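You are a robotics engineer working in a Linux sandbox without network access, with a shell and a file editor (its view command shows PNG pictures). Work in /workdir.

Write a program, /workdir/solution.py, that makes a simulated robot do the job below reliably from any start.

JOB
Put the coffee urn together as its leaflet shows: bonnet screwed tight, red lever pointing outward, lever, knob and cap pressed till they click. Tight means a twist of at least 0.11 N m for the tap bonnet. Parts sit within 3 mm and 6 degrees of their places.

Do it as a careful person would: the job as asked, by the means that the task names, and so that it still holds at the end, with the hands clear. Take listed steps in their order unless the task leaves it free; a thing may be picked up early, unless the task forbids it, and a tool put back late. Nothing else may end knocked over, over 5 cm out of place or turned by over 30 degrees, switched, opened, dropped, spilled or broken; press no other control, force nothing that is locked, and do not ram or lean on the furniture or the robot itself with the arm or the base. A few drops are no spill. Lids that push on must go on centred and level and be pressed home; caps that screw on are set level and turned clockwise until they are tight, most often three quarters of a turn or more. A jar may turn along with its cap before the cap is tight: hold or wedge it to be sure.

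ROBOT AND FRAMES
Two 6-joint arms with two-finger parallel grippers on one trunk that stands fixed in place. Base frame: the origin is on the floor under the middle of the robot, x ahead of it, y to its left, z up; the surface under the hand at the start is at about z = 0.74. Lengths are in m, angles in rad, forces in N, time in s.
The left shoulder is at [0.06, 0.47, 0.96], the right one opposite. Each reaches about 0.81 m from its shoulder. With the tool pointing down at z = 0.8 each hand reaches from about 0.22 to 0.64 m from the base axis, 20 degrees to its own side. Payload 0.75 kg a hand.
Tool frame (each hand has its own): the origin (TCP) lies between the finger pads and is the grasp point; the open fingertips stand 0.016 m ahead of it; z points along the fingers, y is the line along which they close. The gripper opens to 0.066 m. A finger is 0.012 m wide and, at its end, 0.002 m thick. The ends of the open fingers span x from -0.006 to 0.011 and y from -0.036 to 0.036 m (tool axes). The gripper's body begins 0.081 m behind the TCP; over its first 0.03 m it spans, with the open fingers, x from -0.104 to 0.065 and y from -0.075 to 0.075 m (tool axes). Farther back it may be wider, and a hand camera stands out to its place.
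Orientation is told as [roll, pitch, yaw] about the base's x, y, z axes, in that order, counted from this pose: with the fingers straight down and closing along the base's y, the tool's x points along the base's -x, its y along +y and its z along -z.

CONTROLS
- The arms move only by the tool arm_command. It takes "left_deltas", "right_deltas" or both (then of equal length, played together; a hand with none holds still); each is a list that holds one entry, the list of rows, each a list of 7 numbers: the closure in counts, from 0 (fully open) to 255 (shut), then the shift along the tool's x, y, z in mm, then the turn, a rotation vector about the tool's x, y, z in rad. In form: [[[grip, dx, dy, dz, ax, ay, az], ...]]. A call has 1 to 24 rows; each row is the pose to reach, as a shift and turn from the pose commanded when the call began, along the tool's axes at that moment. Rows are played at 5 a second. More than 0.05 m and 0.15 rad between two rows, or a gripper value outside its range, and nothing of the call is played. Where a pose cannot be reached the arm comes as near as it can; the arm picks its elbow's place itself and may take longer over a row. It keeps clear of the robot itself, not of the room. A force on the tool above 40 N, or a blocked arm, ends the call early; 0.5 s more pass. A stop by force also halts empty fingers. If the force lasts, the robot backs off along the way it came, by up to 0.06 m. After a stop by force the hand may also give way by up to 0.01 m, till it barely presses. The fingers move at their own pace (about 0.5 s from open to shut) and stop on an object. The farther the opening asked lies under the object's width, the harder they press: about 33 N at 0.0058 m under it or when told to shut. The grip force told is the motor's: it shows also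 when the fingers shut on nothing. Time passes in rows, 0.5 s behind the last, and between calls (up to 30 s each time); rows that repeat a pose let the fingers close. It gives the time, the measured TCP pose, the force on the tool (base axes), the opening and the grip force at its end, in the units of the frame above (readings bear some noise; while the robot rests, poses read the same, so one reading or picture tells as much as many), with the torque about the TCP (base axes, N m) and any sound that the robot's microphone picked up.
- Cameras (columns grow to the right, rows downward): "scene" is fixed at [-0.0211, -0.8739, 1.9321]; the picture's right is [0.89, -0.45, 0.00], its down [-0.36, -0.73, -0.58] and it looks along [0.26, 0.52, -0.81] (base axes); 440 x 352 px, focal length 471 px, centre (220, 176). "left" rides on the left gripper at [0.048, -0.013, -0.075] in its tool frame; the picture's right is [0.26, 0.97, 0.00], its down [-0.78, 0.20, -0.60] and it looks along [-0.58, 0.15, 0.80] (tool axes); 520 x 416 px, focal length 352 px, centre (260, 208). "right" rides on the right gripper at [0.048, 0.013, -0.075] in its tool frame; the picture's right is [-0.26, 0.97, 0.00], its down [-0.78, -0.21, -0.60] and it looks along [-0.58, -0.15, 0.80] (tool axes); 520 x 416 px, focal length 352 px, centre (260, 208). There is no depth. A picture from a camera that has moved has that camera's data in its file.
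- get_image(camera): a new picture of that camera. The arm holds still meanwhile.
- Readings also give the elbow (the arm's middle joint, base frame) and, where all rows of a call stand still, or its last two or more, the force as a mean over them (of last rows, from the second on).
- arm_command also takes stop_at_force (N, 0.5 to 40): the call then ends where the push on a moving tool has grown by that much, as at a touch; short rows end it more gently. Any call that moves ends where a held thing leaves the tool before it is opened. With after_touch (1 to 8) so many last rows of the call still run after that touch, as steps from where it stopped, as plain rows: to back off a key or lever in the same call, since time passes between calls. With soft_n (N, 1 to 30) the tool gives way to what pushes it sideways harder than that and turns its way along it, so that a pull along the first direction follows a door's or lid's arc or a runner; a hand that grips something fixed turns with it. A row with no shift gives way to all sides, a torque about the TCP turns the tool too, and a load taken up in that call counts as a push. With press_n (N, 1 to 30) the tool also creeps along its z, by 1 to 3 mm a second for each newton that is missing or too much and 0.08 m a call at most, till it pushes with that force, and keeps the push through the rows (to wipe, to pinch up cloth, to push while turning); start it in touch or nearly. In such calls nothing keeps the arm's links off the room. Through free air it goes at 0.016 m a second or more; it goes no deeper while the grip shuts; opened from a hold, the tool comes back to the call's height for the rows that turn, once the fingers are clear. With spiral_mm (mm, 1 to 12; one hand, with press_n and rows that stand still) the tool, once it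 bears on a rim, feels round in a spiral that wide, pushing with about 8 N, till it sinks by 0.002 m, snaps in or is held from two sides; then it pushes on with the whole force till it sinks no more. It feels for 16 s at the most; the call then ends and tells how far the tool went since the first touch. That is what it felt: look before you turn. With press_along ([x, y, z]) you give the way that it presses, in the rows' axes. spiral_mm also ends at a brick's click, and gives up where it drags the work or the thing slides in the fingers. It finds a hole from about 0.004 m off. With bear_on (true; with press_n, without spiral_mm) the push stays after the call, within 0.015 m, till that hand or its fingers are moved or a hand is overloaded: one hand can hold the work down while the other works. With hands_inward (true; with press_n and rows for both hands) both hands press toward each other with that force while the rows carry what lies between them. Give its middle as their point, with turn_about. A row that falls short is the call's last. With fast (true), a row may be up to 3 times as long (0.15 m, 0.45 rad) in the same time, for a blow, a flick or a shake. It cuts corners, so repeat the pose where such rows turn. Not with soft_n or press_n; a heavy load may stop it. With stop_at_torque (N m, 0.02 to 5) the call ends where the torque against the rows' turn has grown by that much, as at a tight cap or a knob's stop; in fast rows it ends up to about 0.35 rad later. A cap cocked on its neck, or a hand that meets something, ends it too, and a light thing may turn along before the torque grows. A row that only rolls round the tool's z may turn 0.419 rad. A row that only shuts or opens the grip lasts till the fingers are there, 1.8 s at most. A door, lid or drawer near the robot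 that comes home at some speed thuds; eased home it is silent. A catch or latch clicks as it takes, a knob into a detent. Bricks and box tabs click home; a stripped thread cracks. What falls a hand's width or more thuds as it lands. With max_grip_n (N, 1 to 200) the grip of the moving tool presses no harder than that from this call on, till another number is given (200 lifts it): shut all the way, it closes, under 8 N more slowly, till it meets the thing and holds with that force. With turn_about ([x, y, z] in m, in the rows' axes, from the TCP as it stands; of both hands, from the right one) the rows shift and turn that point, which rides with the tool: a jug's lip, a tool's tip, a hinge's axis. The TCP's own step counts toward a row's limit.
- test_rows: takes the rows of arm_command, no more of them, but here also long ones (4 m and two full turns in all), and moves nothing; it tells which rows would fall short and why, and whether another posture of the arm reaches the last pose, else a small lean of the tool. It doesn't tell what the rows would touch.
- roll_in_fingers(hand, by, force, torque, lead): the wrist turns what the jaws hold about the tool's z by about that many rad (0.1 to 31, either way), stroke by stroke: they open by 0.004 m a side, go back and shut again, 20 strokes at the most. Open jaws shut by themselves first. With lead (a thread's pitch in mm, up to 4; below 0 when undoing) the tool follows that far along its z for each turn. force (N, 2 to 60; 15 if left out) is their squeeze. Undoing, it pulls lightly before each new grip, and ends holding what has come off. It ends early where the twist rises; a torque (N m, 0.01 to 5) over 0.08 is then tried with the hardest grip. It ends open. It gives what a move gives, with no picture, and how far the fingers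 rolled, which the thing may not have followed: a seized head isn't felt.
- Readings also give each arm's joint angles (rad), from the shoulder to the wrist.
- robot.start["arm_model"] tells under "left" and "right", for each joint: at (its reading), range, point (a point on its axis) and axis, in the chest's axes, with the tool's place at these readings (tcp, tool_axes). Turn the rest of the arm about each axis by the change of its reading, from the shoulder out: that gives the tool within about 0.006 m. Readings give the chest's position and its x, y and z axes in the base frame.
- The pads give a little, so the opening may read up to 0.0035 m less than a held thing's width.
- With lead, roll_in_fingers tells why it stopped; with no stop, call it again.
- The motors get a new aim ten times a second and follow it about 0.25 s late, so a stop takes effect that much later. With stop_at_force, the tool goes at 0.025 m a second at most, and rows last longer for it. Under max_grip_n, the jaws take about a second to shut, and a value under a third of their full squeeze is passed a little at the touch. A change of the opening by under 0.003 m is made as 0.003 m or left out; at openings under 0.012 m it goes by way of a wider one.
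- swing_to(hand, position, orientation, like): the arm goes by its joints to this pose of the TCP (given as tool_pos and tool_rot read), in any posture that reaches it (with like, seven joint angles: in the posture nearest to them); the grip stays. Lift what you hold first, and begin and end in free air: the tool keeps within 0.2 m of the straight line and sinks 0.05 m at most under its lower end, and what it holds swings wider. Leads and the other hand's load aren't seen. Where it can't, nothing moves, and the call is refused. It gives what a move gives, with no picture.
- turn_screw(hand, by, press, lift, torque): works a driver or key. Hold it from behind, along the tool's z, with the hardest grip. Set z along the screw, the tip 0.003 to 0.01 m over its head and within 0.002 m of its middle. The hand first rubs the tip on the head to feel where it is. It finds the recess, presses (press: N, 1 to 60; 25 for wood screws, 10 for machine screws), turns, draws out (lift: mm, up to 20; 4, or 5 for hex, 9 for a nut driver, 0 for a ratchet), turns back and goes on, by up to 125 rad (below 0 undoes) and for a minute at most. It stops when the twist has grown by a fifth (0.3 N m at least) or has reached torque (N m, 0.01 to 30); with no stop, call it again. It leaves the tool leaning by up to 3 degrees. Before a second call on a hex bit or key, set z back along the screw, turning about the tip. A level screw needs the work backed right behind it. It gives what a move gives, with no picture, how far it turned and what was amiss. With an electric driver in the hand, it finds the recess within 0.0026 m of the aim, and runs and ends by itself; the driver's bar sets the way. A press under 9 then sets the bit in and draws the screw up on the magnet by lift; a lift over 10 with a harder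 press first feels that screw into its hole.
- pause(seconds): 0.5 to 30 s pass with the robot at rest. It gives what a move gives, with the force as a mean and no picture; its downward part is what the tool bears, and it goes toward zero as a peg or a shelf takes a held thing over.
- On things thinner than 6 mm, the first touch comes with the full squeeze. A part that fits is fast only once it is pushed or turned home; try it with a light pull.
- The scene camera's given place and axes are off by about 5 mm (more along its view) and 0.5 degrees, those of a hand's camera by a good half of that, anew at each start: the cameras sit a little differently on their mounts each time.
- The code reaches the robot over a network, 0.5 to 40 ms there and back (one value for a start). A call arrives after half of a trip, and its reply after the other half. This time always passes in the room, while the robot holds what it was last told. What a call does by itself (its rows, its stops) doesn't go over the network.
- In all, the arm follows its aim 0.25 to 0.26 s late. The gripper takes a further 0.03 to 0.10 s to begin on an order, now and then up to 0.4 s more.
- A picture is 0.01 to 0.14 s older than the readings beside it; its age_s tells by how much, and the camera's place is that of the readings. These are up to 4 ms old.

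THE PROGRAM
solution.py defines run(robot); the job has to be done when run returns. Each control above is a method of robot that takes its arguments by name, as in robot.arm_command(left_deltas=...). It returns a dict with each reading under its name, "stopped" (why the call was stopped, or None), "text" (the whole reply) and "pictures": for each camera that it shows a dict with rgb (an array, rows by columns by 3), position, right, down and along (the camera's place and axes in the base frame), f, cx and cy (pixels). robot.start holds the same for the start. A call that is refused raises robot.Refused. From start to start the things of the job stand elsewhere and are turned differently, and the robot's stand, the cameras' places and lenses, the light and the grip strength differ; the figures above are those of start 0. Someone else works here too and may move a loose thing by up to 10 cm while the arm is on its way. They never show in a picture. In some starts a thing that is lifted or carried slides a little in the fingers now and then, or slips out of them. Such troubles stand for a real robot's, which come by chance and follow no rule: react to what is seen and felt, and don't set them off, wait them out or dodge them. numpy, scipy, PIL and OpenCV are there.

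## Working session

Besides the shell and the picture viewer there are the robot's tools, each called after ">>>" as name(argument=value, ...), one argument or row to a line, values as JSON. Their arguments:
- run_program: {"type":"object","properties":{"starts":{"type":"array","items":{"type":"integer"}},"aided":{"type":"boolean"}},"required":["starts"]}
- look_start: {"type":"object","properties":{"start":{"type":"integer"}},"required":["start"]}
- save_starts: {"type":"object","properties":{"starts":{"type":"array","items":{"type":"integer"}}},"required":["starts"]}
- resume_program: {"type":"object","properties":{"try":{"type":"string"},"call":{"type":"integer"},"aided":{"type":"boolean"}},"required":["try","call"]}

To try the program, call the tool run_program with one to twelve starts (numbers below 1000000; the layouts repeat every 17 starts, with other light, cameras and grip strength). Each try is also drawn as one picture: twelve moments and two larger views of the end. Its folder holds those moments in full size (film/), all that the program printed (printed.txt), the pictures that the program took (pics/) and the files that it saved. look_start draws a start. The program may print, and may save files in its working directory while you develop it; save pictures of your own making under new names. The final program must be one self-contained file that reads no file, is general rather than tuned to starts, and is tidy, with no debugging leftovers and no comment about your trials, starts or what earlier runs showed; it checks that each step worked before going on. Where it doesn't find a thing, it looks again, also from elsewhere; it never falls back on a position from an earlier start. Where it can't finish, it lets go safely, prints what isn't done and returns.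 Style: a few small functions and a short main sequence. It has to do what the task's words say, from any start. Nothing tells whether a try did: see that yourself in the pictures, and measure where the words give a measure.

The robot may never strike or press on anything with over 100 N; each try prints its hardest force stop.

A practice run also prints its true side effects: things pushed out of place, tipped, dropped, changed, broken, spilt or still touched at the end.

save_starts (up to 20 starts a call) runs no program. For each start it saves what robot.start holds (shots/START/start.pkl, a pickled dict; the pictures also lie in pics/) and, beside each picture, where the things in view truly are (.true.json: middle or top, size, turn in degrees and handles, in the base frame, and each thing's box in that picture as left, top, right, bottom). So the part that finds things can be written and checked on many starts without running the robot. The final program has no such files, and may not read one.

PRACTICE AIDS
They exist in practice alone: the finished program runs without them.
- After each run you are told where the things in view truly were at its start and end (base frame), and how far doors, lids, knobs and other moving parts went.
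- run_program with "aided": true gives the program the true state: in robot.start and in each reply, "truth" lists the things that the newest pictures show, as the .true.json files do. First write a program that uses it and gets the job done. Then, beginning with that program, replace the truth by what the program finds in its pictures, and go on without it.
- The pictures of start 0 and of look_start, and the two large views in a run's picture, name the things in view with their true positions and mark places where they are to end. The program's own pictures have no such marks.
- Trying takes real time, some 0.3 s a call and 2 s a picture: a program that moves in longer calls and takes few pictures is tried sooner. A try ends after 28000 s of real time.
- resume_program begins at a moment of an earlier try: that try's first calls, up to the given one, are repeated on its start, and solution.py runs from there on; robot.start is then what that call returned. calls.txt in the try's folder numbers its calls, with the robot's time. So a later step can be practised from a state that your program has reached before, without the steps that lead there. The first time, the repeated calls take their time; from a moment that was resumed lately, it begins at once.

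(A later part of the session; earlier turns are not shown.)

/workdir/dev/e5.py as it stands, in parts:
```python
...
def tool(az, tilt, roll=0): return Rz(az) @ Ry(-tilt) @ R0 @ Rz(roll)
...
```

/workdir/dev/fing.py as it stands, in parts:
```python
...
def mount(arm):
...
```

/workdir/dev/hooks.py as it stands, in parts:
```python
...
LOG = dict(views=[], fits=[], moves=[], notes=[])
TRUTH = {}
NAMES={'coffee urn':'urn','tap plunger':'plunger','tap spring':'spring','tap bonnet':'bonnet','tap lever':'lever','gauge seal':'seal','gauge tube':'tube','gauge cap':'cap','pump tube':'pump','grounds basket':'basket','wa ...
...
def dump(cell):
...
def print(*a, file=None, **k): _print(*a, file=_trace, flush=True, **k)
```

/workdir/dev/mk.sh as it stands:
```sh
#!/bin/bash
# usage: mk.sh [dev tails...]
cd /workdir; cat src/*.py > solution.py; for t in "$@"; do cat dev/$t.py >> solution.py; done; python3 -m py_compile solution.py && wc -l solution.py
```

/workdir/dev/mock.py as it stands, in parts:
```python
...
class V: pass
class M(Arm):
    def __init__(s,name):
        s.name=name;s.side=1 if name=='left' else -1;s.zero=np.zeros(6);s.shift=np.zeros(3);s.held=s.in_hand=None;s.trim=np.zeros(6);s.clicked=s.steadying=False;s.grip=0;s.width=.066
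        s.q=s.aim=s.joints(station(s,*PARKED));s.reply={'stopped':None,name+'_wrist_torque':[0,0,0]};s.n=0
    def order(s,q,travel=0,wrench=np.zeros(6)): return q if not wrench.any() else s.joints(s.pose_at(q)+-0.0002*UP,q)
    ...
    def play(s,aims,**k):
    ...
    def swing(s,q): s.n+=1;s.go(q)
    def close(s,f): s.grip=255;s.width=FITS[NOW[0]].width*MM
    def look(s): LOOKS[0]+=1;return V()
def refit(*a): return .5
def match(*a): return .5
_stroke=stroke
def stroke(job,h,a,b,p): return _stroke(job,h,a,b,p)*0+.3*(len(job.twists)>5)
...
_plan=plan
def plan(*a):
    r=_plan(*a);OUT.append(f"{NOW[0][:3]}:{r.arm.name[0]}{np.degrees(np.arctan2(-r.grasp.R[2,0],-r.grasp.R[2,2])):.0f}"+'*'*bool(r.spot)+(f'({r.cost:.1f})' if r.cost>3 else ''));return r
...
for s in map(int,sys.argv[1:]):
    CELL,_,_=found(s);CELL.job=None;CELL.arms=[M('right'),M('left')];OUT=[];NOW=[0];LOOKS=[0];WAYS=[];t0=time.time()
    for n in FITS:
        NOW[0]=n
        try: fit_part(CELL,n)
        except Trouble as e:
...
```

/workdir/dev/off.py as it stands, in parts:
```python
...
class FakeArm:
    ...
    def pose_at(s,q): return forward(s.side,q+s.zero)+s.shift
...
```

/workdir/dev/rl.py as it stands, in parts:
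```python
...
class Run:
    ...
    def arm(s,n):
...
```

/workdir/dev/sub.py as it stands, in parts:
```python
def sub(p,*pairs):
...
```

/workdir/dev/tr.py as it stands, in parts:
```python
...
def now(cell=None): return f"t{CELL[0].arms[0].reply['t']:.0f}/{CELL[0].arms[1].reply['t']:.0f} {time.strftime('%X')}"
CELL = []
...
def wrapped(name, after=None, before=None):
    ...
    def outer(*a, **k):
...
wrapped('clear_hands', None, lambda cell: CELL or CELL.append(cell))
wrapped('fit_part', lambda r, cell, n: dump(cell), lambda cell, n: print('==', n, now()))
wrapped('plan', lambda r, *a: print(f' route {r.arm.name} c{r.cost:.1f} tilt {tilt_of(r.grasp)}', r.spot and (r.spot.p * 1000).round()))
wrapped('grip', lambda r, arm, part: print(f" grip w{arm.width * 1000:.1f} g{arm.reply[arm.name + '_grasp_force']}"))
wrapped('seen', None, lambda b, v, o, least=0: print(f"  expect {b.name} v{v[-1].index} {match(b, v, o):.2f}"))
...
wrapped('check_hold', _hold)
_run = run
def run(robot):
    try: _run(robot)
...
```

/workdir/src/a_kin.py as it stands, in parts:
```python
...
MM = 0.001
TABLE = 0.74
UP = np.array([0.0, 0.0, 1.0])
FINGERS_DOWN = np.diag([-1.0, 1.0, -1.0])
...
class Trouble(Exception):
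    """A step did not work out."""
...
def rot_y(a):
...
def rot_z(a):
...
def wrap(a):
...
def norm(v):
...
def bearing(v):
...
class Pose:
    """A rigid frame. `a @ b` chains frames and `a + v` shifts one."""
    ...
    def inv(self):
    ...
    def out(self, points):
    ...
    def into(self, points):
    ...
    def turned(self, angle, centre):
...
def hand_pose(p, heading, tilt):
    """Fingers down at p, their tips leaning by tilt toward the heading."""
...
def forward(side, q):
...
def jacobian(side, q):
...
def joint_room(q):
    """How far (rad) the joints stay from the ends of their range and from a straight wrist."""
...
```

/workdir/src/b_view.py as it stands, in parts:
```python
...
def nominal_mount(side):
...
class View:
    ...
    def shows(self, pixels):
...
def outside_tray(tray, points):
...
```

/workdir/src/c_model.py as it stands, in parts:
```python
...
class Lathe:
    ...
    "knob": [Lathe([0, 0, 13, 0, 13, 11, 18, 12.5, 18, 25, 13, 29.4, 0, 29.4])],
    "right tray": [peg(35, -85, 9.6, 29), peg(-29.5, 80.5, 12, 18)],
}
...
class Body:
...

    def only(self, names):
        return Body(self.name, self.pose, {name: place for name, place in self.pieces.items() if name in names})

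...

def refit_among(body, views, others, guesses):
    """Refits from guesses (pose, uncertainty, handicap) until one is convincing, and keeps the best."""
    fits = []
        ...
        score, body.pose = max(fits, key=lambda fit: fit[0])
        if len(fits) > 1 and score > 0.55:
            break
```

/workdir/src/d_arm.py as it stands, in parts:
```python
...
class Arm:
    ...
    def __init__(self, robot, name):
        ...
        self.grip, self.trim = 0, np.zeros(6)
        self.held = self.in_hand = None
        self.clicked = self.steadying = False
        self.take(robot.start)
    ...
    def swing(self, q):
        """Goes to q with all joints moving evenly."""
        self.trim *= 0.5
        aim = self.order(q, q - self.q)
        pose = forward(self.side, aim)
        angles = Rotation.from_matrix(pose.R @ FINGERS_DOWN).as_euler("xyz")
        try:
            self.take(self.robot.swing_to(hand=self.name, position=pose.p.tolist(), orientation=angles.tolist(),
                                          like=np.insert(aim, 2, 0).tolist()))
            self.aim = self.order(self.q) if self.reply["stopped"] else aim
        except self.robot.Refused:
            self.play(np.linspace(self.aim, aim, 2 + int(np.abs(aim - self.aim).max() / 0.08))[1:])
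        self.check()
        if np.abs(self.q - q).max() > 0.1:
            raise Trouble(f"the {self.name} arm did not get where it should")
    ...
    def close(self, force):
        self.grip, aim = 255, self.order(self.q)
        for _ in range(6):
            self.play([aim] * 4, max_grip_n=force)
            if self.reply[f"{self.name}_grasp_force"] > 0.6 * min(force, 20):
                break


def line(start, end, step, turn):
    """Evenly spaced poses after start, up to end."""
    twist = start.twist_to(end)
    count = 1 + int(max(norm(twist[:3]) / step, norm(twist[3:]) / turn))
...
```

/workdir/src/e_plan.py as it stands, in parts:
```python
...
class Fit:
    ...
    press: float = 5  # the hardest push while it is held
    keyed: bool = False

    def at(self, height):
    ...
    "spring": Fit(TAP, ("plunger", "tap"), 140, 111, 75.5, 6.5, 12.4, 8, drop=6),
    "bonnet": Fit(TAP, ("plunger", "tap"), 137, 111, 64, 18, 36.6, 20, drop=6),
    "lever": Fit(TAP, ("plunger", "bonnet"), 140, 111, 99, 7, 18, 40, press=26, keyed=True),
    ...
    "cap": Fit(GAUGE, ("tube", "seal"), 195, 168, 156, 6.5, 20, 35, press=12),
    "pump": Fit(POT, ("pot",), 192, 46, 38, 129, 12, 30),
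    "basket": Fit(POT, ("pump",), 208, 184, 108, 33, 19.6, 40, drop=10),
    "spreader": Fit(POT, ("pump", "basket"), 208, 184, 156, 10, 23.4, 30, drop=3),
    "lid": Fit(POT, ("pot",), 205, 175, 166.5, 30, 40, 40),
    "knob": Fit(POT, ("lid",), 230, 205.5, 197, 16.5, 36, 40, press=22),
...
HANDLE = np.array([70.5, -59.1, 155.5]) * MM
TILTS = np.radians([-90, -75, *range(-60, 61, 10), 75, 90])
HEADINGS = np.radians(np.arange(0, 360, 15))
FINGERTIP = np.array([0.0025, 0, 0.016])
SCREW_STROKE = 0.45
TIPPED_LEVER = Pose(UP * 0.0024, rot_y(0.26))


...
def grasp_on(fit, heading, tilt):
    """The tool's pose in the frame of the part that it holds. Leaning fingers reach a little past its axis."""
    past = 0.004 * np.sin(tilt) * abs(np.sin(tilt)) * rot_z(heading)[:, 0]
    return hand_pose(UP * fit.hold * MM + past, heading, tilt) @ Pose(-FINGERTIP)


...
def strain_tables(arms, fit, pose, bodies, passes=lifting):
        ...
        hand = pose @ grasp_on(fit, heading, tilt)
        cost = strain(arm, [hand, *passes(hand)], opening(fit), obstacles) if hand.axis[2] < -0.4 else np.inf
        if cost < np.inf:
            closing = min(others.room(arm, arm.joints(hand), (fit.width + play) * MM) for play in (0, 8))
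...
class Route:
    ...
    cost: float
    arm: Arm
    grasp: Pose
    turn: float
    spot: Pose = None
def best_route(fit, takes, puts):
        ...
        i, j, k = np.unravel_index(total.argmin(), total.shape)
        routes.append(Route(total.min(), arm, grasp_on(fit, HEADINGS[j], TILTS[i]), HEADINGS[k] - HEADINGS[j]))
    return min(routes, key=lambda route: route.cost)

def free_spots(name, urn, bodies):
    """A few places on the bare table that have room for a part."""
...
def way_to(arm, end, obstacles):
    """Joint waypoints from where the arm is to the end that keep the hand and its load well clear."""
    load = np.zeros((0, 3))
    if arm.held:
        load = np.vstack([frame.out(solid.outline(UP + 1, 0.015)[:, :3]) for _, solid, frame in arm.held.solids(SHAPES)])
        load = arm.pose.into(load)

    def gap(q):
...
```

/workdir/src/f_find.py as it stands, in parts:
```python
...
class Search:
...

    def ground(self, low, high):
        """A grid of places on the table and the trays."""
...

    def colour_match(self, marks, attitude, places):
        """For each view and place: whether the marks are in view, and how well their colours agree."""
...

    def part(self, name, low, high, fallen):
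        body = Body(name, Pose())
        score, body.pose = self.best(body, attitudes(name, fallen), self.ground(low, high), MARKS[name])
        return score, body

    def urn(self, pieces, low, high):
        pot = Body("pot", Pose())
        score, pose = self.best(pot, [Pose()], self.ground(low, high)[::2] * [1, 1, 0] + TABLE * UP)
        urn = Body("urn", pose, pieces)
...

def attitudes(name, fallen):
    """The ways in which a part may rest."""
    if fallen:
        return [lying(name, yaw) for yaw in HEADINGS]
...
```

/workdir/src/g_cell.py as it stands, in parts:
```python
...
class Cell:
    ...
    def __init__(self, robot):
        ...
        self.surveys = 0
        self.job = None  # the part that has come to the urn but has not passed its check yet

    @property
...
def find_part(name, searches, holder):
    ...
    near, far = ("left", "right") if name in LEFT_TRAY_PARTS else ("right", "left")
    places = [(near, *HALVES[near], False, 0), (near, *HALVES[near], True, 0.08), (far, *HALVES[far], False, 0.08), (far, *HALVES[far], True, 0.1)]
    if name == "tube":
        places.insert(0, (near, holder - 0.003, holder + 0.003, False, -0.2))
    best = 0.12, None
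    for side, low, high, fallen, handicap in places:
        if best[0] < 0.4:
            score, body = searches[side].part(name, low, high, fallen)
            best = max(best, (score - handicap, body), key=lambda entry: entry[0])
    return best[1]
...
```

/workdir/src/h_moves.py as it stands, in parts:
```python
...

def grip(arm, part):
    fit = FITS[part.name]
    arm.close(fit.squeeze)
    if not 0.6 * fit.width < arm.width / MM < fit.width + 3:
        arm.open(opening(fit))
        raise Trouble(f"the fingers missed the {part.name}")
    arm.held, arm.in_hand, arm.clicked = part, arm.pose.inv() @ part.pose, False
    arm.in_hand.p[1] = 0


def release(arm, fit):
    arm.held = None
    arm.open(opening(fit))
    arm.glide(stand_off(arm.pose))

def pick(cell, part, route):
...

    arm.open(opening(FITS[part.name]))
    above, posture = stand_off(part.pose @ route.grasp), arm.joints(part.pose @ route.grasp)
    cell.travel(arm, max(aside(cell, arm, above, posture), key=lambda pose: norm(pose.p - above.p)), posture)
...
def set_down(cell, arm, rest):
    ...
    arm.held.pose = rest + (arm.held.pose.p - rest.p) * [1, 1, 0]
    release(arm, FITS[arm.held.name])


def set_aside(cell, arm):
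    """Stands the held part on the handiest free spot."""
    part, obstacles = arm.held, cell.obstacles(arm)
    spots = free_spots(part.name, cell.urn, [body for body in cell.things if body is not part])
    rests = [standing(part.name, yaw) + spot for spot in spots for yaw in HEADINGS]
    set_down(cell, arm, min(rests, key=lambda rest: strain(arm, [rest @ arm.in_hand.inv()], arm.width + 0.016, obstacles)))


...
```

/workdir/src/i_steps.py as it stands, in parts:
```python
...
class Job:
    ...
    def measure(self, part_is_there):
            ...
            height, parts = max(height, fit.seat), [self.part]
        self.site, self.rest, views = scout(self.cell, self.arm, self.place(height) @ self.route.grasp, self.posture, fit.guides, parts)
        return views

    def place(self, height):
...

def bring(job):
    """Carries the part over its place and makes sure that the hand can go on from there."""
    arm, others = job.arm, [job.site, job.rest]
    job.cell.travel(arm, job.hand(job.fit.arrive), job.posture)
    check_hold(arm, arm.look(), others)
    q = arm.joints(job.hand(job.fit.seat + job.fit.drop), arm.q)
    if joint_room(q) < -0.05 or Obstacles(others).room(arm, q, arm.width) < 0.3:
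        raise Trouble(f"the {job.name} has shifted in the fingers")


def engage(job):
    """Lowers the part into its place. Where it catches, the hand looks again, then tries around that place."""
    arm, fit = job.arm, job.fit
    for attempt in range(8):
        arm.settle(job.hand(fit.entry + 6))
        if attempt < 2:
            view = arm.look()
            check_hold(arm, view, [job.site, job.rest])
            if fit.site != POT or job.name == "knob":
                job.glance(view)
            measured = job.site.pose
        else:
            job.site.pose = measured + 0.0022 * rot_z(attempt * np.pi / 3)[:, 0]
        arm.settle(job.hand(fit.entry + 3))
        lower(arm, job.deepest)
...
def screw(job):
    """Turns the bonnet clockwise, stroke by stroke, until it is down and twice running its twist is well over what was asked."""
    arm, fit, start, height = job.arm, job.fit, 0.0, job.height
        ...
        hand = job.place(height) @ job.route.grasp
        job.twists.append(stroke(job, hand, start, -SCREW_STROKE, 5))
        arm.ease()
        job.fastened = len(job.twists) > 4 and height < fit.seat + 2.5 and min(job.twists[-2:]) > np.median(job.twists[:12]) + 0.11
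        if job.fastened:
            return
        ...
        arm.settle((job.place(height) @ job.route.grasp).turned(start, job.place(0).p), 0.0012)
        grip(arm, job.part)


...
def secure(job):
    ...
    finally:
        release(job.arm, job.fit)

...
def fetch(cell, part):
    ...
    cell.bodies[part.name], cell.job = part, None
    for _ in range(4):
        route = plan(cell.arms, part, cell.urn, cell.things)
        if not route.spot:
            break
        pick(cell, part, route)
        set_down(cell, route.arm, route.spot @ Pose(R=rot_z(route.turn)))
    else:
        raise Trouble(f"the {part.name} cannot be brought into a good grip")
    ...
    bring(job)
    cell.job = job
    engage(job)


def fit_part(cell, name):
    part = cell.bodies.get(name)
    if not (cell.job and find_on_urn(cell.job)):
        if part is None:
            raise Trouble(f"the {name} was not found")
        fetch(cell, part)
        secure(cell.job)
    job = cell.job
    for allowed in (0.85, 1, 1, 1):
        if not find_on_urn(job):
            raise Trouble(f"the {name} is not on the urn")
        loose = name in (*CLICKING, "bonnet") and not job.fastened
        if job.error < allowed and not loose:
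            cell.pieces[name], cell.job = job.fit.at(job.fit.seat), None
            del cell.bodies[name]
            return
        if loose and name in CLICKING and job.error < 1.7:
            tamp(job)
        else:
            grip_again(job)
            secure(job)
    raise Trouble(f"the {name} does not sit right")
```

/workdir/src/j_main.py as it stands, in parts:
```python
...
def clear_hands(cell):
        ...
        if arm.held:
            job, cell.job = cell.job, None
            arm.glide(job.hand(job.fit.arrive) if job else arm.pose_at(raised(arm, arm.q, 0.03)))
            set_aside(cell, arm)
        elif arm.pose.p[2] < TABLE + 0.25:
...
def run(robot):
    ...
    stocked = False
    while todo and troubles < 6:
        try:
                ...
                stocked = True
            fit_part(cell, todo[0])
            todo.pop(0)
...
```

```bash
cd /workdir/dev; cat > /tmp/a.py <<'EOF'
import sys;sys.path.insert(0,'/workdir/dev')
from rl import *
r=Run('020_start49');np.set_printoptions(precision=2,suppress=True,linewidth=200)
for m in r.L['moves']:
    if (1404<m['t']<1412 or 1497<m['t']<1505) and m['arm']=='left':
        a=r.arm('left');print(m['t'],'q0',m['q0'],a.pose_at(m['q0']).p*1000,'q',m['q'],a.pose_at(m['q']).p*1000,m['F'],np.linalg.svd(jacobian(1,m['q0']))[1][-1].round(3))
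EOF
python3 /tmp/a.py; python3 - <<'EOF'
import sys;sys.path.insert(0,'/workdir/dev')
from rl import *
r=Run('020_start49')
for i,d in enumerate(r.L['views']):
    if 1410<d['t']<1530 and d['arm']=='left': print(i,d['t'],[(NAMES.get(t['name']),t['centre'],t['tilt']) for t in d['truth'] if t['name'] in('urn lid','coffee urn')])
EOF
```

```text
1404.2 q0 [ 0.74  0.91  0.63 -0.04  0.92  0.02] [578.75   1.65 955.38] q [ 0.74  0.90  0.63 -0.04  0.92  0.02] [577.85   2.25 955.17] [-1.9, 1.2, -2.5] 0.052
1405.8 q0 [ 0.74  0.90  0.63 -0.04  0.92  0.02] [577.85   2.25 955.17] q [ 0.74  0.92  0.48 -0.04  1.05  0.02] [577.60   3.54 991.78] [-8.0, 7.2, -3.5] 0.052
1409.7 q0 [ 0.76  0.91  0.47  0.01  1.16 -0.05] [552.10   0.88 991.96] q [ 0.75  0.91  0.46  0.00  1.17 -0.05] [555.29   3.98 992.95] [-7.1, 6.8, -3.9] 0.033
1411.2 q0 [ 0.75  0.91  0.46  0.00  1.17 -0.05] [555.29   3.98 992.95] q [ 0.75  0.89  0.43 -0.01  1.23 -0.05] [ 552.16   13.42 1010.62] [8.3, -7.7, -0.4] 0.031
1497.7 q0 [ 1.32  0.93  1.19 -0.93  0.63  1.48] [ 309.60 -116.66  787.84] q [ 1.32  0.93  1.19 -0.93  0.63  1.48] [ 309.60 -116.66  788.04] [-0.5, 0.8, 0.7] 0.094
1499.4 q0 [ 1.32  0.93  1.19 -0.93  0.63  1.48] [ 309.60 -116.66  788.04] q [ 1.32  0.86  1.20 -0.86  0.68  1.39] [ 309.62 -115.68  824.60] [0.3, -2.5, -2.4] 0.094
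1502.7 q0 [ 1.32  0.82  1.07 -0.66  0.90  1.11] [ 308.05 -108.88  865.94] q [ 1.32  0.82  1.07 -0.66  0.90  1.11] [ 308.05 -108.78  865.74] [-1.2, 3.1, -1.1] 0.098
1504.3 q0 [ 1.32  0.82  1.07 -0.66  0.90  1.11] [ 308.05 -108.78  865.74] q [ 1.32  0.80  1.04 -0.63  0.95  1.05] [ 307.36 -107.75  888.76] [1.3, -5.1, -3.5] 0.098
158 1414.7 [('urn', [0.546, -0.018, 0.827], 0), ('lid', [0.318, -0.121, 0.799], 6)]
166 1447.5 [('urn', [0.546, -0.018, 0.827], 0), ('lid', [0.319, -0.122, 0.766], 5)]
167 1449.2 [('urn', [0.546, -0.018, 0.827], 0), ('lid', [0.319, -0.122, 0.766], 5)]
168 1450.5 [('urn', [0.546, -0.018, 0.827], 0), ('lid', [0.319, -0.122, 0.766], 5)]
169 1452.3 [('urn', [0.546, -0.018, 0.827], 0), ('lid', [0.319, -0.122, 0.766], 5)]
170 1453.9 [('urn', [0.546, -0.018, 0.827], 0), ('lid', [0.319, -0.122, 0.766], 5)]
171 1456.3 [('urn', [0.546, -0.018, 0.827], 0), ('lid', [0.319, -0.122, 0.766], 5)]
172 1457.8 [('urn', [0.546, -0.018, 0.827], 0), ('lid', [0.319, -0.122, 0.766], 5)]
174 1484.0 [('urn', [0.546, -0.018, 0.827], 0), ('lid', [0.319, -0.122, 0.766], 5)]
175 1485.8 [('urn', [0.546, -0.018, 0.827], 0), ('lid', [0.319, -0.122, 0.766], 5)]
176 1491.2 [('urn', [0.546, -0.018, 0.827], 0), ('lid', [0.319, -0.122, 0.766], 5)]
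177 1493.4 [('urn', [0.546, -0.018, 0.827], 0), ('lid', [0.319, -0.122, 0.766], 5)]
178 1509.9 [('urn', [0.546, -0.017, 0.827], 0), ('lid', [0.356, 0.059, 0.796], 3)]
```

```bash
cd /workdir/dev && cat > /tmp/p2.py <<'EOF'
from sub import sub
sub('src/d_arm.py',
('''        """Goes to q with all joints moving evenly."""
        self.trim *= 0.5
        aim = self.order(q, q - self.q)
        pose = forward(self.side, aim)
        angles = Rotation.from_matrix(pose.R @ FINGERS_DOWN).as_euler("xyz")
        try:
            self.take(self.robot.swing_to(hand=self.name, position=pose.p.tolist(), orientation=angles.tolist(),
                                          like=np.insert(aim, 2, 0).tolist()))
            self.aim = self.order(self.q) if self.reply["stopped"] else aim
        except self.robot.Refused:
            self.play(np.linspace(self.aim, aim, 2 + int(np.abs(aim - self.aim).max() / 0.08))[1:])
        self.check()
''','''        """Goes to q with all joints moving evenly: in gentle rows, unless the wrist has to pass through its straight position."""
        self.trim *= 0.5
        aim = self.order(q, q - self.q)
        pose = forward(self.side, aim)
        if min(q[4] * np.sign(self.q[4]), abs(self.q[4])) > 0.3:
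            rows = 3 + int(max(np.abs(aim - self.aim).max() / 0.08, norm(pose.p - self.pose.p) / 0.028))
            self.play(self.aim + np.outer(np.sin(np.linspace(0, np.pi / 2, rows)[1:])**2, aim - self.aim))
        else:
            angles = Rotation.from_matrix(pose.R @ FINGERS_DOWN).as_euler("xyz")
            self.take(self.robot.swing_to(hand=self.name, position=pose.p.tolist(), orientation=angles.tolist(),
                                          like=np.insert(aim, 2, 0).tolist()))
            self.aim = self.order(self.q) if self.reply["stopped"] else aim
        self.check()
'''),
('''        self.held = self.in_hand = None
''','''        self.held = self.in_hand = self.taken_from = None
'''))
sub('src/c_model.py',
('''def refit_among(body, views, others, guesses):
    """Refits from guesses (pose, uncertainty, handicap) until one is convincing, and keeps the best."""''',
'''def refit_among(body, views, others, guesses, convincing=0.55):
    """Refits from guesses (pose, uncertainty, handicap) until one is convincing, and keeps the best."""'''),
('score > 0.55:','score > convincing:'),
('''    def only(self, names):''','''    def outline(self):
        return np.vstack([frame.out(solid.outline(UP + 1, 0.008)[:, :3]) for _, solid, frame in self.solids(SHAPES)])

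    def only(self, names):'''))
sub('src/e_plan.py',
('''    keyed: bool = False
''','''    search: float = 2.2  # how far around its place it is tried when it catches
    reach: float = 3  # how far level fingers would reach past its axis
    offset: float = 0  # where it is gripped lengthwise, the middle of the grip
    keyed: bool = False
'''),
('''137, 111, 64, 18, 36.6, 20, drop=6),''','''137, 111, 64, 14, 36.6, 20, drop=6, reach=11),'''),
('''192, 46, 38, 129, 12, 30),''','''192, 46, 38, 129, 12, 30, search=4.5),'''),
('''Fit(POT, ("pot",), 205, 175, 166.5, 30, 40, 40),''','''Fit(POT, ("pot", "pump", "spreader"), 205, 176, 167.7, 30, 40, 40, search=3.5),'''),
('''TILTS = np.radians([-90, -75, *range(-60, 61, 10), 75, 90])''','''TILTS = np.radians([*range(-135, -60, 15), *range(-60, 61, 10), *range(75, 136, 15)])'''),
('''TIPPED_LEVER = Pose(UP * 0.0024, rot_y(0.26))
''',''),
('''    past = 0.004 * np.sin(tilt) * abs(np.sin(tilt)) * rot_z(heading)[:, 0]
    return hand_pose(UP * fit.hold * MM + past, heading, tilt) @ Pose(-FINGERTIP)
''','''    tips = [fit.offset, 0, fit.hold] + fit.reach * np.sin(tilt) * rot_z(heading)[:, 0]
    return hand_pose(tips * MM, heading, tilt) @ Pose(-FINGERTIP)
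'''),
('''        cost = strain(arm, [hand, *passes(hand)], opening(fit), obstacles) if hand.axis[2] < -0.4 else np.inf
''','''        possible = hand.axis[2] < -0.4 and abs(fit.offset * np.cos(heading)) < 1
        cost = strain(arm, [hand, *passes(hand)], opening(fit), obstacles) if possible else np.inf
'''),
('''    arm: Arm
    grasp: Pose''','''    arm: Arm
    fit: Fit
    grasp: Pose'''),
('''Route(total.min(), arm, grasp_on(''','''Route(total.min(), arm, fit, grasp_on('''),
('''    load = np.zeros((0, 3))
    if arm.held:
        load = np.vstack([frame.out(solid.outline(UP + 1, 0.015)[:, :3]) for _, solid, frame in arm.held.solids(SHAPES)])
        load = arm.pose.into(load)
''','''    load = arm.pose.into(arm.held.outline()) if arm.held else np.zeros((0, 3))
'''))
s=open('../src/e_plan.py').read()
a=s.index('def free_spots');b=s.index('def plan(')
s=s[:a]+'''def ground(bodies, low, high, step):
    """A grid of places on the table and on the trays among these bodies."""
    x, y = np.mgrid[low[0]:high[0]:step, low[1]:high[1]:step].reshape(2, -1)
    places = np.c_[x, y, np.full(len(x), TABLE)]
    for tray in (body for body in bodies if "tray" in body.name):
        places[outside_tray(tray.pose, places) < -0.005, 2] += 0.004
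    return places


def free_spots(part, urn, bodies):
    """Places with room for the part and free air above it, those in front of the urn first."""
    solid, obstacles = SHAPES[part.name][0], Obstacles([body for body in bodies if body is not part])
    reach = max(0.045, solid.radius + 0.012, part.fallen * (solid.top / 2 + 0.02))
    column = np.array([rot_z(angle)[:, 0] * radius + height * UP for angle in HEADINGS
                       for radius in np.linspace(0.01, reach, 7) for height in (0.006, 0.05, 0.11, 0.15)])
    spots = []
    for spot in sorted(ground(bodies, (0.26, -0.5), (0.55, 0.5), 0.02), key=lambda spot: norm(spot - urn.pose.p + [0.22, 0, 0])):
        if all(norm(spot - other) > 0.07 for other in spots) and obstacles.distance(spot + column).min() > 0.002:
            spots.append(spot)
            yield spot


def resting(name, R):
    """A part in this attitude on a flat surface, the middle of its axis over the origin."""
    middle = R[:, 2] * SHAPES[name][0].top / 2
    return Pose([-middle[0], -middle[1], -Body(name, Pose(R=R)).outline()[:, 2].min()], R)


def attitudes(name, kind, yaws=HEADINGS):
    """The ways in which a part may rest standing, lying or inverted."""
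    if name == "lever":
        leans = {"standing": [(0.26, 0), (0, 0)], "lying": [(np.pi / 2, 1.51), (np.pi / 2, -1.51)], "inverted": [(3.08, 0)]}[kind]
    elif kind == "lying":
        leans = [({"plunger": 1.45, "pump": 1.71}.get(name, np.pi / 2), 0)]
    elif kind == "standing" or name in ("bonnet", "cap", "knob"):
        leans, yaws = [(np.pi * (kind == "inverted"), 0)], yaws[:1]
    else:
        leans = []
    return [resting(name, rot_z(yaw) @ rot_y(lean) @ rot_z(spin)) for lean, spin in leans for yaw in yaws]


def handling(part):
    """How a part is held to be moved about or turned over on the table."""
    fit, top = FITS[part.name], SHAPES[part.name][0].top / MM
    if part.name == "lever" and part.fallen:
        return replace(fit, hold=13, width=50, squeeze=20, reach=1.5, offset=16)
    hold = top - 9 if part.pose.lean > 2.4 else max(fit.hold, min(13.5, top - 5.5))
    return replace(fit, hold=hold, reach=1.5 if part.fallen else fit.reach)


def routes_for(arms, part, urn, bodies):
    """The direct route to the urn and, where that is awkward, routes to spots from which a better one leads there."""
    name, rest = part.name, [body for body in bodies if body is not part]
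    fit, moving = replace(FITS[name], reach=handling(part).reach), handling(part)

    def fitting(hand):
        axis = (urn.pose @ fit.at(0)).p
        strokes = [hand.turned(angle, axis) for angle in (-SCREW_STROKE, SCREW_STROKE) if name == "bonnet"]
        return [stand_off(hand), hand + UP * (fit.arrive - fit.seat - fit.drop) * MM, *strokes]

    def tables(grip, pose):
        return strain_tables(arms, grip, pose, [*rest, Body(name, pose)])

    def relay(spot, there, onward):
        route = best_route(moving, takes, there)
        return replace(route, cost=route.cost + 1 + onward, spot=spot)

    puts = strain_tables(arms, fit, urn.pose @ fit.at(fit.seat + fit.drop), rest, fitting)
    routes = [best_route(fit, tables(fit, part.pose), puts)]
    routes[0].cost += 4 * (part.fallen and name != "tube")
    if routes[0].cost < 3:
        return routes
    takes = tables(moving, part.pose)
    for spot in itertools.islice(free_spots(part, urn, bodies), 4):
        goals = [(puts, 0)] if name == "tube" else []
        uprights = attitudes(name, "standing", [urn.pose.yaw])[:1] if name != "tube" else []
        for pose in [Pose(R=rot_z(yaw)) for yaw in HEADINGS[::3]] if moving.offset else uprights:
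            onward = 3 if moving.offset else best_route(fit, tables(fit, pose + spot), puts).cost
            goals.append((tables(moving, pose + spot), onward))
            routes.append(relay(pose + spot, *goals[-1]))
        for pose in attitudes(name, "lying", HEADINGS[::3]) if part.fallen and min(route.cost for route in routes) > 9 else ():
            there = tables(moving, pose + spot)
            routes.append(relay(pose + spot, there, 2 + min(best_route(moving, there, goal).cost + onward for goal, onward in goals)))
    return routes


'''+s[b:]
open('../src/e_plan.py','w').write(s)

s=open('../src/f_find.py').read()
a=s.index('    def ground(self');b=s.index('    def colour_match')
s=s[:a]+s[b:]
s=s[:s.index('\n\ndef attitudes')]
open('../src/f_find.py','w').write(s)
sub('src/f_find.py',
('''    def part(self, name, low, high, fallen):
        body = Body(name, Pose())
        score, body.pose = self.best(body, attitudes(name, fallen), self.ground(low, high), MARKS[name])
''','''    def part(self, name, low, high, kinds):
        body, propped = Body(name, Pose()), UP * (0.008 if name == "spreader" else 0)
        poses = [pose + propped for kind in kinds for pose in attitudes(name, kind)]
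        score, body.pose = self.best(body, poses, ground(self.trays, low, high, GRID), MARKS[name])
'''),
('''self.ground(low, high)[::2] * [1, 1, 0] + TABLE * UP)''','''ground([], low, high, GRID)[::2])'''))
sub('src/g_cell.py',
('''    places = [(near, *HALVES[near], False, 0), (near, *HALVES[near], True, 0.08), (far, *HALVES[far], False, 0.08), (far, *HALVES[far], True, 0.1)]
    if name == "tube":
        places.insert(0, (near, holder - 0.003, holder + 0.003, False, -0.2))
    best = 0.12, None
    for side, low, high, fallen, handicap in places:
        if best[0] < 0.4:
            score, body = searches[side].part(name, low, high, fallen)
''','''    standing, fallen = ["standing"], ["lying", "inverted"]
    places = [(near, *HALVES[near], standing, 0), (near, *HALVES[near], fallen, 0.08),
              (far, *HALVES[far], standing, 0.08), (far, *HALVES[far], fallen, 0.1)]
    if name == "tube":
        places.insert(0, (near, holder - 0.003, holder + 0.003, standing, -0.2))
    best = 0.12, None
    for side, low, high, kinds, handicap in places:
        if best[0] < 0.4:
            score, body = searches[side].part(name, low, high, kinds)
'''),
('''        self.job = None  # the part that has come to the urn but has not passed its check yet
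''','''        self.job = None  # the part that is on its way to the urn or has not passed its check there yet
        self.put_aside = None  # the part that was last put down for another try
'''))
sub('src/h_moves.py',
('''def grip(arm, part):
    fit = FITS[part.name]
    arm.close(fit.squeeze)
    if not 0.6 * fit.width < arm.width / MM < fit.width + 3:
        arm.open(opening(fit))
        raise Trouble(f"the fingers missed the {part.name}")
    arm.held, arm.in_hand, arm.clicked = part, arm.pose.inv() @ part.pose, False
    arm.in_hand.p[1] = 0


def release(arm, fit):
    arm.held = None
    arm.open(opening(fit))
''','''def vantages(cell, arms, point, distance):
    """Arms and hand poses whose camera sees the point from this distance, between the fingertips. The handiest come first."""
    obstacles, found = Obstacles(cell.things), []
    for arm, heading, tilt in itertools.product(arms, HEADINGS, (0, 0.3)):
        hand = hand_pose(point, heading, tilt) @ Pose(-arm.mount.out(distance * np.array([0, -0.15, 1])))
        sight = np.linspace((hand @ arm.mount).p, point, 12)[:-3]
        found.append((strain(arm, [hand], 0.066, obstacles) + 3 * (obstacles.distance(sight).min() < 0), arm, hand))
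    return [(arm, hand) for cost, arm, hand in sorted(found, key=lambda entry: entry[0]) if cost < np.inf]


def examine(cell, part):
    """Looks closely at a loose part from two sides to tell which way up it rests. Returns how well it shows."""
    middle, views = part.pose.out(UP * SHAPES[part.name][0].top / 2), []
    choices = vantages(cell, cell.arms, middle, 0.15 + 0.8 * SHAPES[part.name][0].top)
    for arm, hand in choices:
        if len(views) < 2 and arm is choices[0][0] and all(abs(wrap(hand.yaw - view.tool.yaw)) > 0.7 for view in views):
            arm.open()
            cell.travel(arm, hand, arm.joints(hand))
            views.append(arm.look())
    if not views:
        return 0.0
    spot, doubt = ground(cell.things, middle, middle + 0.001, 1)[0], spread(5 * MM, 2.5 * MM, 0.06, 0.12)
    guesses = [(pose + spot, doubt, 0) for kind in ("standing", "lying", "inverted") for pose in attitudes(part.name, kind)]
    refit_among(part, views, cell.things, [(part.pose, doubt, 0), *guesses], convincing=1)
    return match(part, views, cell.things)


def grip(arm, part, fit):
    arm.close(fit.squeeze)
    if not (0.6 if part.name in ("seal", "spring") else 0.85) * fit.width - 2 < arm.width / MM < fit.width + 3:
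        arm.open(opening(fit))
        raise Trouble(f"the fingers missed the {part.name}")
    arm.held, arm.in_hand, arm.taken_from, arm.clicked = part, arm.pose.inv() @ part.pose, part.pose, False
    arm.in_hand.p[1] -= arm.in_hand.out(np.array([fit.offset, 0, fit.hold]) * MM)[1]


def release(arm, width):
    arm.held = None
    arm.open(width)
'''),
('''    arm.open(opening(FITS[part.name]))
    above''','''    arm.open(opening(route.fit))
    above'''),
('''    grip(arm, part)
    arm.glide(arm.pose + 0.04 * UP)''','''    grip(arm, part, route.fit)
    arm.glide(arm.pose + 0.04 * UP)'''),
('''    release(arm, FITS[arm.held.name])
''','''    release(arm, arm.width + 0.017)
'''),
('''    """Stands the held part on the handiest free spot."""
    part, obstacles = arm.held, cell.obstacles(arm)
    spots = free_spots(part.name, cell.urn, [body for body in cell.things if body is not part])
    rests = [standing(part.name, yaw) + spot for spot in spots for yaw in HEADINGS]
    set_down(cell, arm, min(rests, key=lambda rest: strain(arm, [rest @ arm.in_hand.inv()], arm.width + 0.016, obstacles)))
''','''    """Puts the held part on the handiest free spot, the same way up as it was taken."""
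    part, obstacles = arm.held, cell.obstacles(arm)
    arm.glide(arm.pose_at(raised(arm, arm.q, max(0.02, TABLE + FITS[part.name].arrive * MM - part.pose.p[2]))))

    def cost(rest):
        hand = rest @ arm.in_hand.inv() + 0.003 * UP
        return strain(arm, [hand, *lifting(hand)], arm.width + 0.017, obstacles)

    poses = [resting(part.name, rot_z(yaw) @ arm.taken_from.R) for yaw in HEADINGS]
    rests = [pose + spot for spot in itertools.islice(free_spots(part, cell.urn, cell.things), 12) for pose in poses]
    if not rests or cost(min(rests, key=cost)) == np.inf:
        raise Trouble(f"there is no place for the {part.name}")
    set_down(cell, arm, min(rests, key=cost))
    cell.job, cell.put_aside = None, part
'''))
sub('src/i_steps.py',
('''        self.site, self.rest, views = scout(self.cell, self.arm, self.place(height) @ self.route.grasp, self.posture, fit.guides, parts)
        return views
''','''        hand, posture = self.place(height) @ self.route.grasp, self.posture
        if part_is_there and self.name == "lid":  # from close by, the lid would hide the whole pot
            hand = next((hand for _, hand in vantages(self.cell, [self.arm], self.place(200).p, 0.22)), hand)
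            posture = self.arm.joints(hand)
        self.site, self.rest, views = scout(self.cell, self.arm, hand, posture, fit.guides, parts)
        return views
'''),
('''        if attempt < 2:
            view = arm.look()
            check_hold(arm, view, [job.site, job.rest])
            if fit.site != POT or job.name == "knob":
                job.glance(view)
            measured = job.site.pose
        else:
            job.site.pose = measured + 0.0022 * rot_z(attempt * np.pi / 3)[:, 0]
''','''        if attempt < 2 and job.name != "pump":  # the pump does not stand out against the inside of the pot
            view = arm.look()
            check_hold(arm, view, [job.site, job.rest])
            if fit.site != POT or job.name == "knob":
                job.glance(view)
            measured = job.site.pose
        elif attempt:
            job.site.pose = measured + fit.search * MM * rot_z(attempt * np.pi / 3)[:, 0]
'''),
('''    arm, fit = job.arm, job.fit
    for attempt in range(8):''','''    arm, fit, measured = job.arm, job.fit, job.site.pose
    for attempt in range(8):'''),
('''until it is down and twice running its twist is well over what was asked."""''','''until it is down and has twice taken the twist that was asked."""'''),
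('''-SCREW_STROKE, 5))
        arm.ease()
        job.fastened = len(job.twists) > 4 and height < fit.seat + 2.5 and min(job.twists[-2:]) > np.median(job.twists[:12]) + 0.11
''','''-SCREW_STROKE, 5 if height > fit.seat + 4 else 1))
        arm.ease()
        tight = np.array(job.twists[-5:]) > np.median(job.twists[:12]) + TIGHT
        job.fastened = height < fit.seat + 2.5 and tight.sum() >= 2
'''),
('''        grip(arm, job.part)
''','''        grip(arm, job.part, fit)
'''),
('''        release(job.arm, job.fit)''','''        release(job.arm, opening(job.fit))'''),
('''    grip(arm, part)
    if not stuck''','''    grip(arm, part, job.fit)
    if not stuck'''),
('''    for _ in range(4):
        route = plan(cell.arms, part, cell.urn, cell.things)
        if not route.spot:
            break
        pick(cell, part, route)
        set_down(cell, route.arm, route.spot @ Pose(R=rot_z(route.turn)))
''','''    for _ in range(6):
        route, fallen = plan(cell.arms, part, cell.urn, cell.things), part.fallen
        if not route.spot:
            break
        pick(cell, part, route)
        set_down(cell, route.arm, route.spot @ Pose(R=rot_z(route.turn)))
        if fallen and examine(cell, part) < 0.28:
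            raise Trouble(f"the {part.name} has rolled away")
'''),
('''    bring(job)
    cell.job = job
    engage(job)


def fit_part(cell, name):
    part = cell.bodies.get(name)
    if not (cell.job and find_on_urn(cell.job)):
        if part is None:
            raise Trouble(f"the {name} was not found")
        fetch(cell, part)
        secure(cell.job)
''','''    cell.job = job
    bring(job)
    engage(job)


def find_again(cell, name):
    """After a mishap: the part where it lies loose, or None when it is on the urn."""
    best = 0.25, None
    for part in (cell.put_aside, cell.bodies.get(name)):
        if part and part.name == name and best[0] < 0.42:
            cell.bodies[name] = part
            best = max(best, (examine(cell, part), part), key=lambda entry: entry[0])
    cell.put_aside = None
    if best[0] < 0.42 and cell.job and find_on_urn(cell.job):
        return None
    if best[1] is None:
        raise Trouble(f"the {name} was not found")
    return best[1]


def fit_part(cell, name, again):
    part = find_again(cell, name) if again or name not in cell.bodies else cell.bodies[name]
    if part:
        fetch(cell, part)
        secure(cell.job)
'''))
sub('src/e_plan.py',('''SCREW_STROKE = 0.45
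''','''SCREW_STROKE = 0.45
TIGHT = 0.11
'''))
sub('src/j_main.py',
('''            job, cell.job = cell.job, None
            arm.glide(job.hand(job.fit.arrive) if job else arm.pose_at(raised(arm, arm.q, 0.03)))
''',''),
('''release(arm, FITS[arm.held.name])''','''release(arm, arm.width + 0.017)'''),
('troubles < 6','troubles < 8'),
('fit_part(cell, todo[0])','fit_part(cell, todo[0], again=troubles > 0)'))
sub('dev/tr.py',
("lambda r, cell, n: dump(cell), lambda cell, n: print('==', n, now()))","lambda r, cell, n, again: dump(cell), lambda cell, n, again: print('==', n, now()))"),
("lambda r, arm, part: print(f\" grip","lambda r, arm, part, fit: print(f\" grip"),
("_run = run\n","""def _exam(r, cell, part):
    t = TRUTH.get(part.name, {}); c = part.pose.out(UP * SHAPES[part.name][0].top / 2 + [.016 * (part.name == 'lever'), 0, 0])
    print(f" EXAM {part.name} v{len(LOG['views']) - 1} q{r:.2f} lean {np.degrees(part.pose.lean):.0f}/{t.get('tilt')} at", (c * 1000).round(), 'err', ((c - t.get('centre', 0)) * 1000).round(), f"tv{t.get('view')}")
wrapped('examine', _exam)
_run = run
"""))
sub('dev/mock.py',('fit_part(CELL,n)','fit_part(CELL,n,False)'),("CELL.job=None;CELL.arms","CELL.job=CELL.put_aside=None;CELL.arms"),
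("def close(s,f): s.grip=255;s.width=FITS[NOW[0]].width*MM","def close(s,f): s.grip=255;s.width=s.width-.016"),
("s.held=s.in_hand=None;","s.held=s.in_hand=None;s.mount=nominal_mount(s.side);"),
("def look(s): LOOKS[0]+=1;return V()","def look(s): LOOKS[0]+=1;v=V();v.tool=s.pose;return v"),
("def match(*a): return .5","def match(*a): return .5\ndef refit_among(*a,**k): pass"))
EOF
PYTHONPATH=. python3 /tmp/p2.py && timeout 500 python3 mock.py 17 25 29 32
```

```text
0 plu:r10 spr:r20 bon:r20 lev:r-0* lev:r10 [r17 e1.4] sea:r20 [l26 e1.2] tub:r10 cap:r-0 [r17 e1.4] [l26 e1.2] pum:r30 bas:r20 spr:l40 lid:l40 kno:l40 [l52 e1.1] [126] [271, 101] 29s
8 plu:r30 !!there is no way to take the spring bon:r40 lev:r10* lev:l10 [l9 e1.3] sea:r-75*(9.9) sea:r50*(3.4) sea:r20 [l26 e1.4] tub:r10 cap:r10 [r26 e1.3] [l26 e1.4] pum:r50 bas:r40 spr:l30 lid:l30 kno:l30 [l34 e1.0] [130] [255, 138] 107s
12 plu:r40 spr:r40 bon:r20* bon:l20 lev:r10* lev:l-0 [l9 e1.4] sea:r30 [l26 e1.6] tub:r40 cap:r40*(4.6) cap:r40 [r43 e0.9] [l26 e1.6] pum:r20* pum:l30 bas:r20* bas:l20 spr:l20 lid:l20 kno:l30 [l34 e1.1] [142] [189, 237] 70s
15 plu:r30 spr:r30 bon:r40 lev:r40 [r34 e1.1] sea:r50*(3.3) sea:r30 [l26 e1.1] tub:r20 cap:r20 [r26 e1.1] [l26 e1.1] pum:r50 bas:r40(3.5) spr:l40 lid:l40 kno:l50 [l52 e1.0] [128] [270, 101] 54s
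```

```bash
cd /workdir/dev; cat > /tmp/a.py <<'EOF'
import sys;sys.path.insert(0,'/workdir/dev');sys.argv=['x']
exec(open('/workdir/dev/mock.py').read())
np.set_printoptions(precision=1,suppress=True,linewidth=200,floatmode='fixed')
cell,_,_=found(25);arms=[M('right'),M('left')];p=cell.bodies['spring']
print('tray',cell.bodies['right tray'].pose.into(p.pose.p)*1000,np.degrees(p.pose.lean),[(b.name,(norm((b.pose.p-p.pose.p)[:2])*1000).round()) for b in cell.things if norm((b.pose.p-p.pose.p)[:2])<.12])
for hold in (6.5,10.8,12.5):
    f=replace(FITS['spring'],hold=hold);T=strain_tables(arms[:1],f,p.pose,cell.things)[arms[0]]
    print(hold,[(int(np.degrees(TILTS[i]).round()),int(np.degrees(HEADINGS[j]).round()),T[i,j].round(1)) for i,j in zip(*np.where(T<np.inf))][:30])
    o=Obstacles(cell.things);ot=Obstacles([b for b in cell.things if b is not p]);best=[]
    for t in TILTS[5:-5]:
        for h in HEADINGS:
            hand=p.pose@grasp_on(f,h,t);q=arms[0].joints(hand)
            if joint_room(q)>0: best.append((round(min(o.room(arms[0],q,opening(f)),*[ot.room(arms[0],q,(f.width+x)*MM) for x in(0,8)]),2),int(np.degrees(t).round()),int(np.degrees(h).round())))
    print(sorted(best)[-8:])
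EOF
python3 /tmp/a.py
```

```text
tray [  31.2 -123.9    4.5] 0.039669063444042404 [('spring', np.float64(0.0)), ('tube', np.float64(39.0))]
6.5 []
[(np.float64(-0.3), 60, 90), (np.float64(-0.23), 40, 270), (np.float64(-0.17), -20, 270), (np.float64(0.08), 50, 90), (np.float64(0.14), 30, 90), (np.float64(0.22), 40, 90), (np.float64(0.29), -40, 270), (np.float64(0.51), -30, 270)]
10.8 [(-40, 270, np.float64(3.5)), (50, 90, np.float64(2.3))]
[(np.float64(0.87), 20, 135), (np.float64(0.88), 20, 30), (np.float64(0.88), 20, 45), (np.float64(0.88), 20, 60), (np.float64(0.88), 20, 75), (np.float64(0.92), 40, 90), (np.float64(1.24), -40, 270), (np.float64(1.54), 50, 90)]
12.5 [(-40, 210, np.float64(2.1)), (-40, 225, np.float64(2.8)), (-40, 240, np.float64(3.3)), (-40, 255, np.float64(3.1)), (-40, 270, np.float64(3.0)), (-30, 225, np.float64(2.1)), (-30, 240, np.float64(1.6)), (-30, 255, np.float64(1.4)), (-30, 270, np.float64(1.4)), (-30, 285, np.float64(4.1)), (-30, 300, np.float64(3.1)), (20, 30, np.float64(3.6)), (20, 45, np.float64(3.1)), (20, 60, np.float64(0.9)), (20, 75, np.float64(0.9)), (20, 90, np.float64(0.9)), (20, 105, np.float64(0.9)), (20, 120, np.float64(1.6)), (30, 30, np.float64(2.4)), (30, 45, np.float64(1.4)), (30, 60, np.float64(1.7)), (30, 75, np.float64(1.6)), (30, 90, np.float64(1.6)), (30, 105, np.float64(3.7)), (30, 120, np.float64(1.6)), (40, 0, np.float64(2.7)), (40, 15, np.float64(2.2)), (40, 30, np.float64(1.8)), (40, 45, np.float64(2.3)), (40, 60, np.float64(5.3))]
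[(np.float64(1.84), -30, 270), (np.float64(1.84), -30, 300), (np.float64(1.85), -30, 240), (np.float64(1.85), -30, 255), (np.float64(2.03), 20, 60), (np.float64(2.03), 20, 75), (np.float64(2.04), 20, 90), (np.float64(2.04), 20, 105)]
```

```bash
cd /workdir/dev && cat > /tmp/a.py <<'EOF'
import sys;sys.path.insert(0,'/workdir/dev');sys.argv=['x']
exec(open('/workdir/dev/mock.py').read())
np.set_printoptions(precision=1,suppress=True,linewidth=200,floatmode='fixed')
cell,_,_=found(25);arms=[M('right'),M('left')];p=cell.bodies['spring']
cell.bodies.pop('plunger');cell.pieces['plunger']=FITS['plunger'].at(46)
p.pose=Pose(p.pose.p,rot_z(bearing(p.pose.axis))@rot_y(p.pose.lean))
print(np.degrees(bearing(p.pose.axis)),[(r.cost,r.spot and r.spot.p) for r in routes_for(arms,p,cell.urn,cell.things)])
T=strain_tables(arms[:1],handling(p),p.pose,cell.things)[arms[0]];print((T<np.inf).sum())
EOF
python3 /tmp/a.py
```

```text
-153.2701769168004 [(np.float64(inf), None), (np.float64(inf), array([0.3, 0.0, 0.7])), (np.float64(inf), array([ 0.3, -0.0,  0.7])), (np.float64(inf), array([ 0.4, -0.0,  0.7])), (np.float64(inf), array([0.3, 0.1, 0.7]))]
0
```

```bash
cd /workdir/dev && sed -i 's/min(13.5, top - 5.5)/min(13.5, top - 4.5)/' ../src/e_plan.py && python3 /tmp/a.py && cat > drops.py <<'EOF'


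# ===== dev: drop parts on purpose, then recover them to a state with a direct route
def run(robot):
    try:
        cell = Cell(robot); CELL.append(cell); take_stock(cell)
        seed = int(abs(robot.start['right_tool_pos'][0]) * 1e5); rng = np.random.default_rng(seed)
        names = [['cap', 'bonnet', 'plunger', 'lever'], ['lever', 'knob', 'spring', 'cap'], ['bonnet', 'lever', 'pump', 'knob'], ['knob', 'cap', 'tube', 'bonnet']][int(os.getcwd()[-1:] if os.getcwd()[-1:].isdigit() else seed) % 4]
        for name in names:
            print('==', name, now())
            try:
                part = cell.bodies[name]; route = plan(cell.arms, part, cell.urn, cell.things); arm = route.arm
                pick(cell, part, route)
                spot = next(free_spots(part, cell.urn, cell.things))
                hand = hand_pose(spot + [0, 0, 0.2], -arm.side * 1.0, 0.2 + rng.uniform(0.2, 0.9) * rng.choice([-1, 1]))
                cell.travel(arm, hand, arm.joints(hand)); release(arm, 0.066)
            except Trouble as e: print('drop failed', e)
            for attempt in range(3):
                try:
                    clear_hands(cell); take_stock(cell); print(' truth', {k: TRUTH[name][k] for k in ('centre', 'tilt', 'yaw', 'view')}, len(LOG['views']))
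                    part = find_again(cell, name); cell.bodies[name] = part
                    for _ in range(4):
                        route, fallen = plan(cell.arms, part, cell.urn, cell.things), part.fallen
                        if not fallen: break
                        pick(cell, part, route)
                        if not route.spot: set_aside(cell, route.arm); break
                        set_down(cell, route.arm, route.spot @ Pose(R=rot_z(route.turn)))
                        if examine(cell, part) < 0.28: raise Trouble('rolled away')
                    break
                except (Trouble, robot.Refused) as e: print(name, e)
            dump(cell)
    except Exception: traceback.print_exc(file=_trace); traceback.print_exc()
    print('END', now()); dump(CELL[0])
EOF
./mk.sh hooks tr drops
```

```text
-153.2701769168004 [(np.float64(inf), None), (np.float64(2.6500981275915536), array([0.3, 0.0, 0.7])), (np.float64(2.7719959217983927), array([ 0.3, -0.0,  0.7])), (np.float64(2.8379850222920187), array([ 0.4, -0.0,  0.7])), (np.float64(2.9170226317191403), array([0.3, 0.1, 0.7]))]
22
1931 solution.py
```

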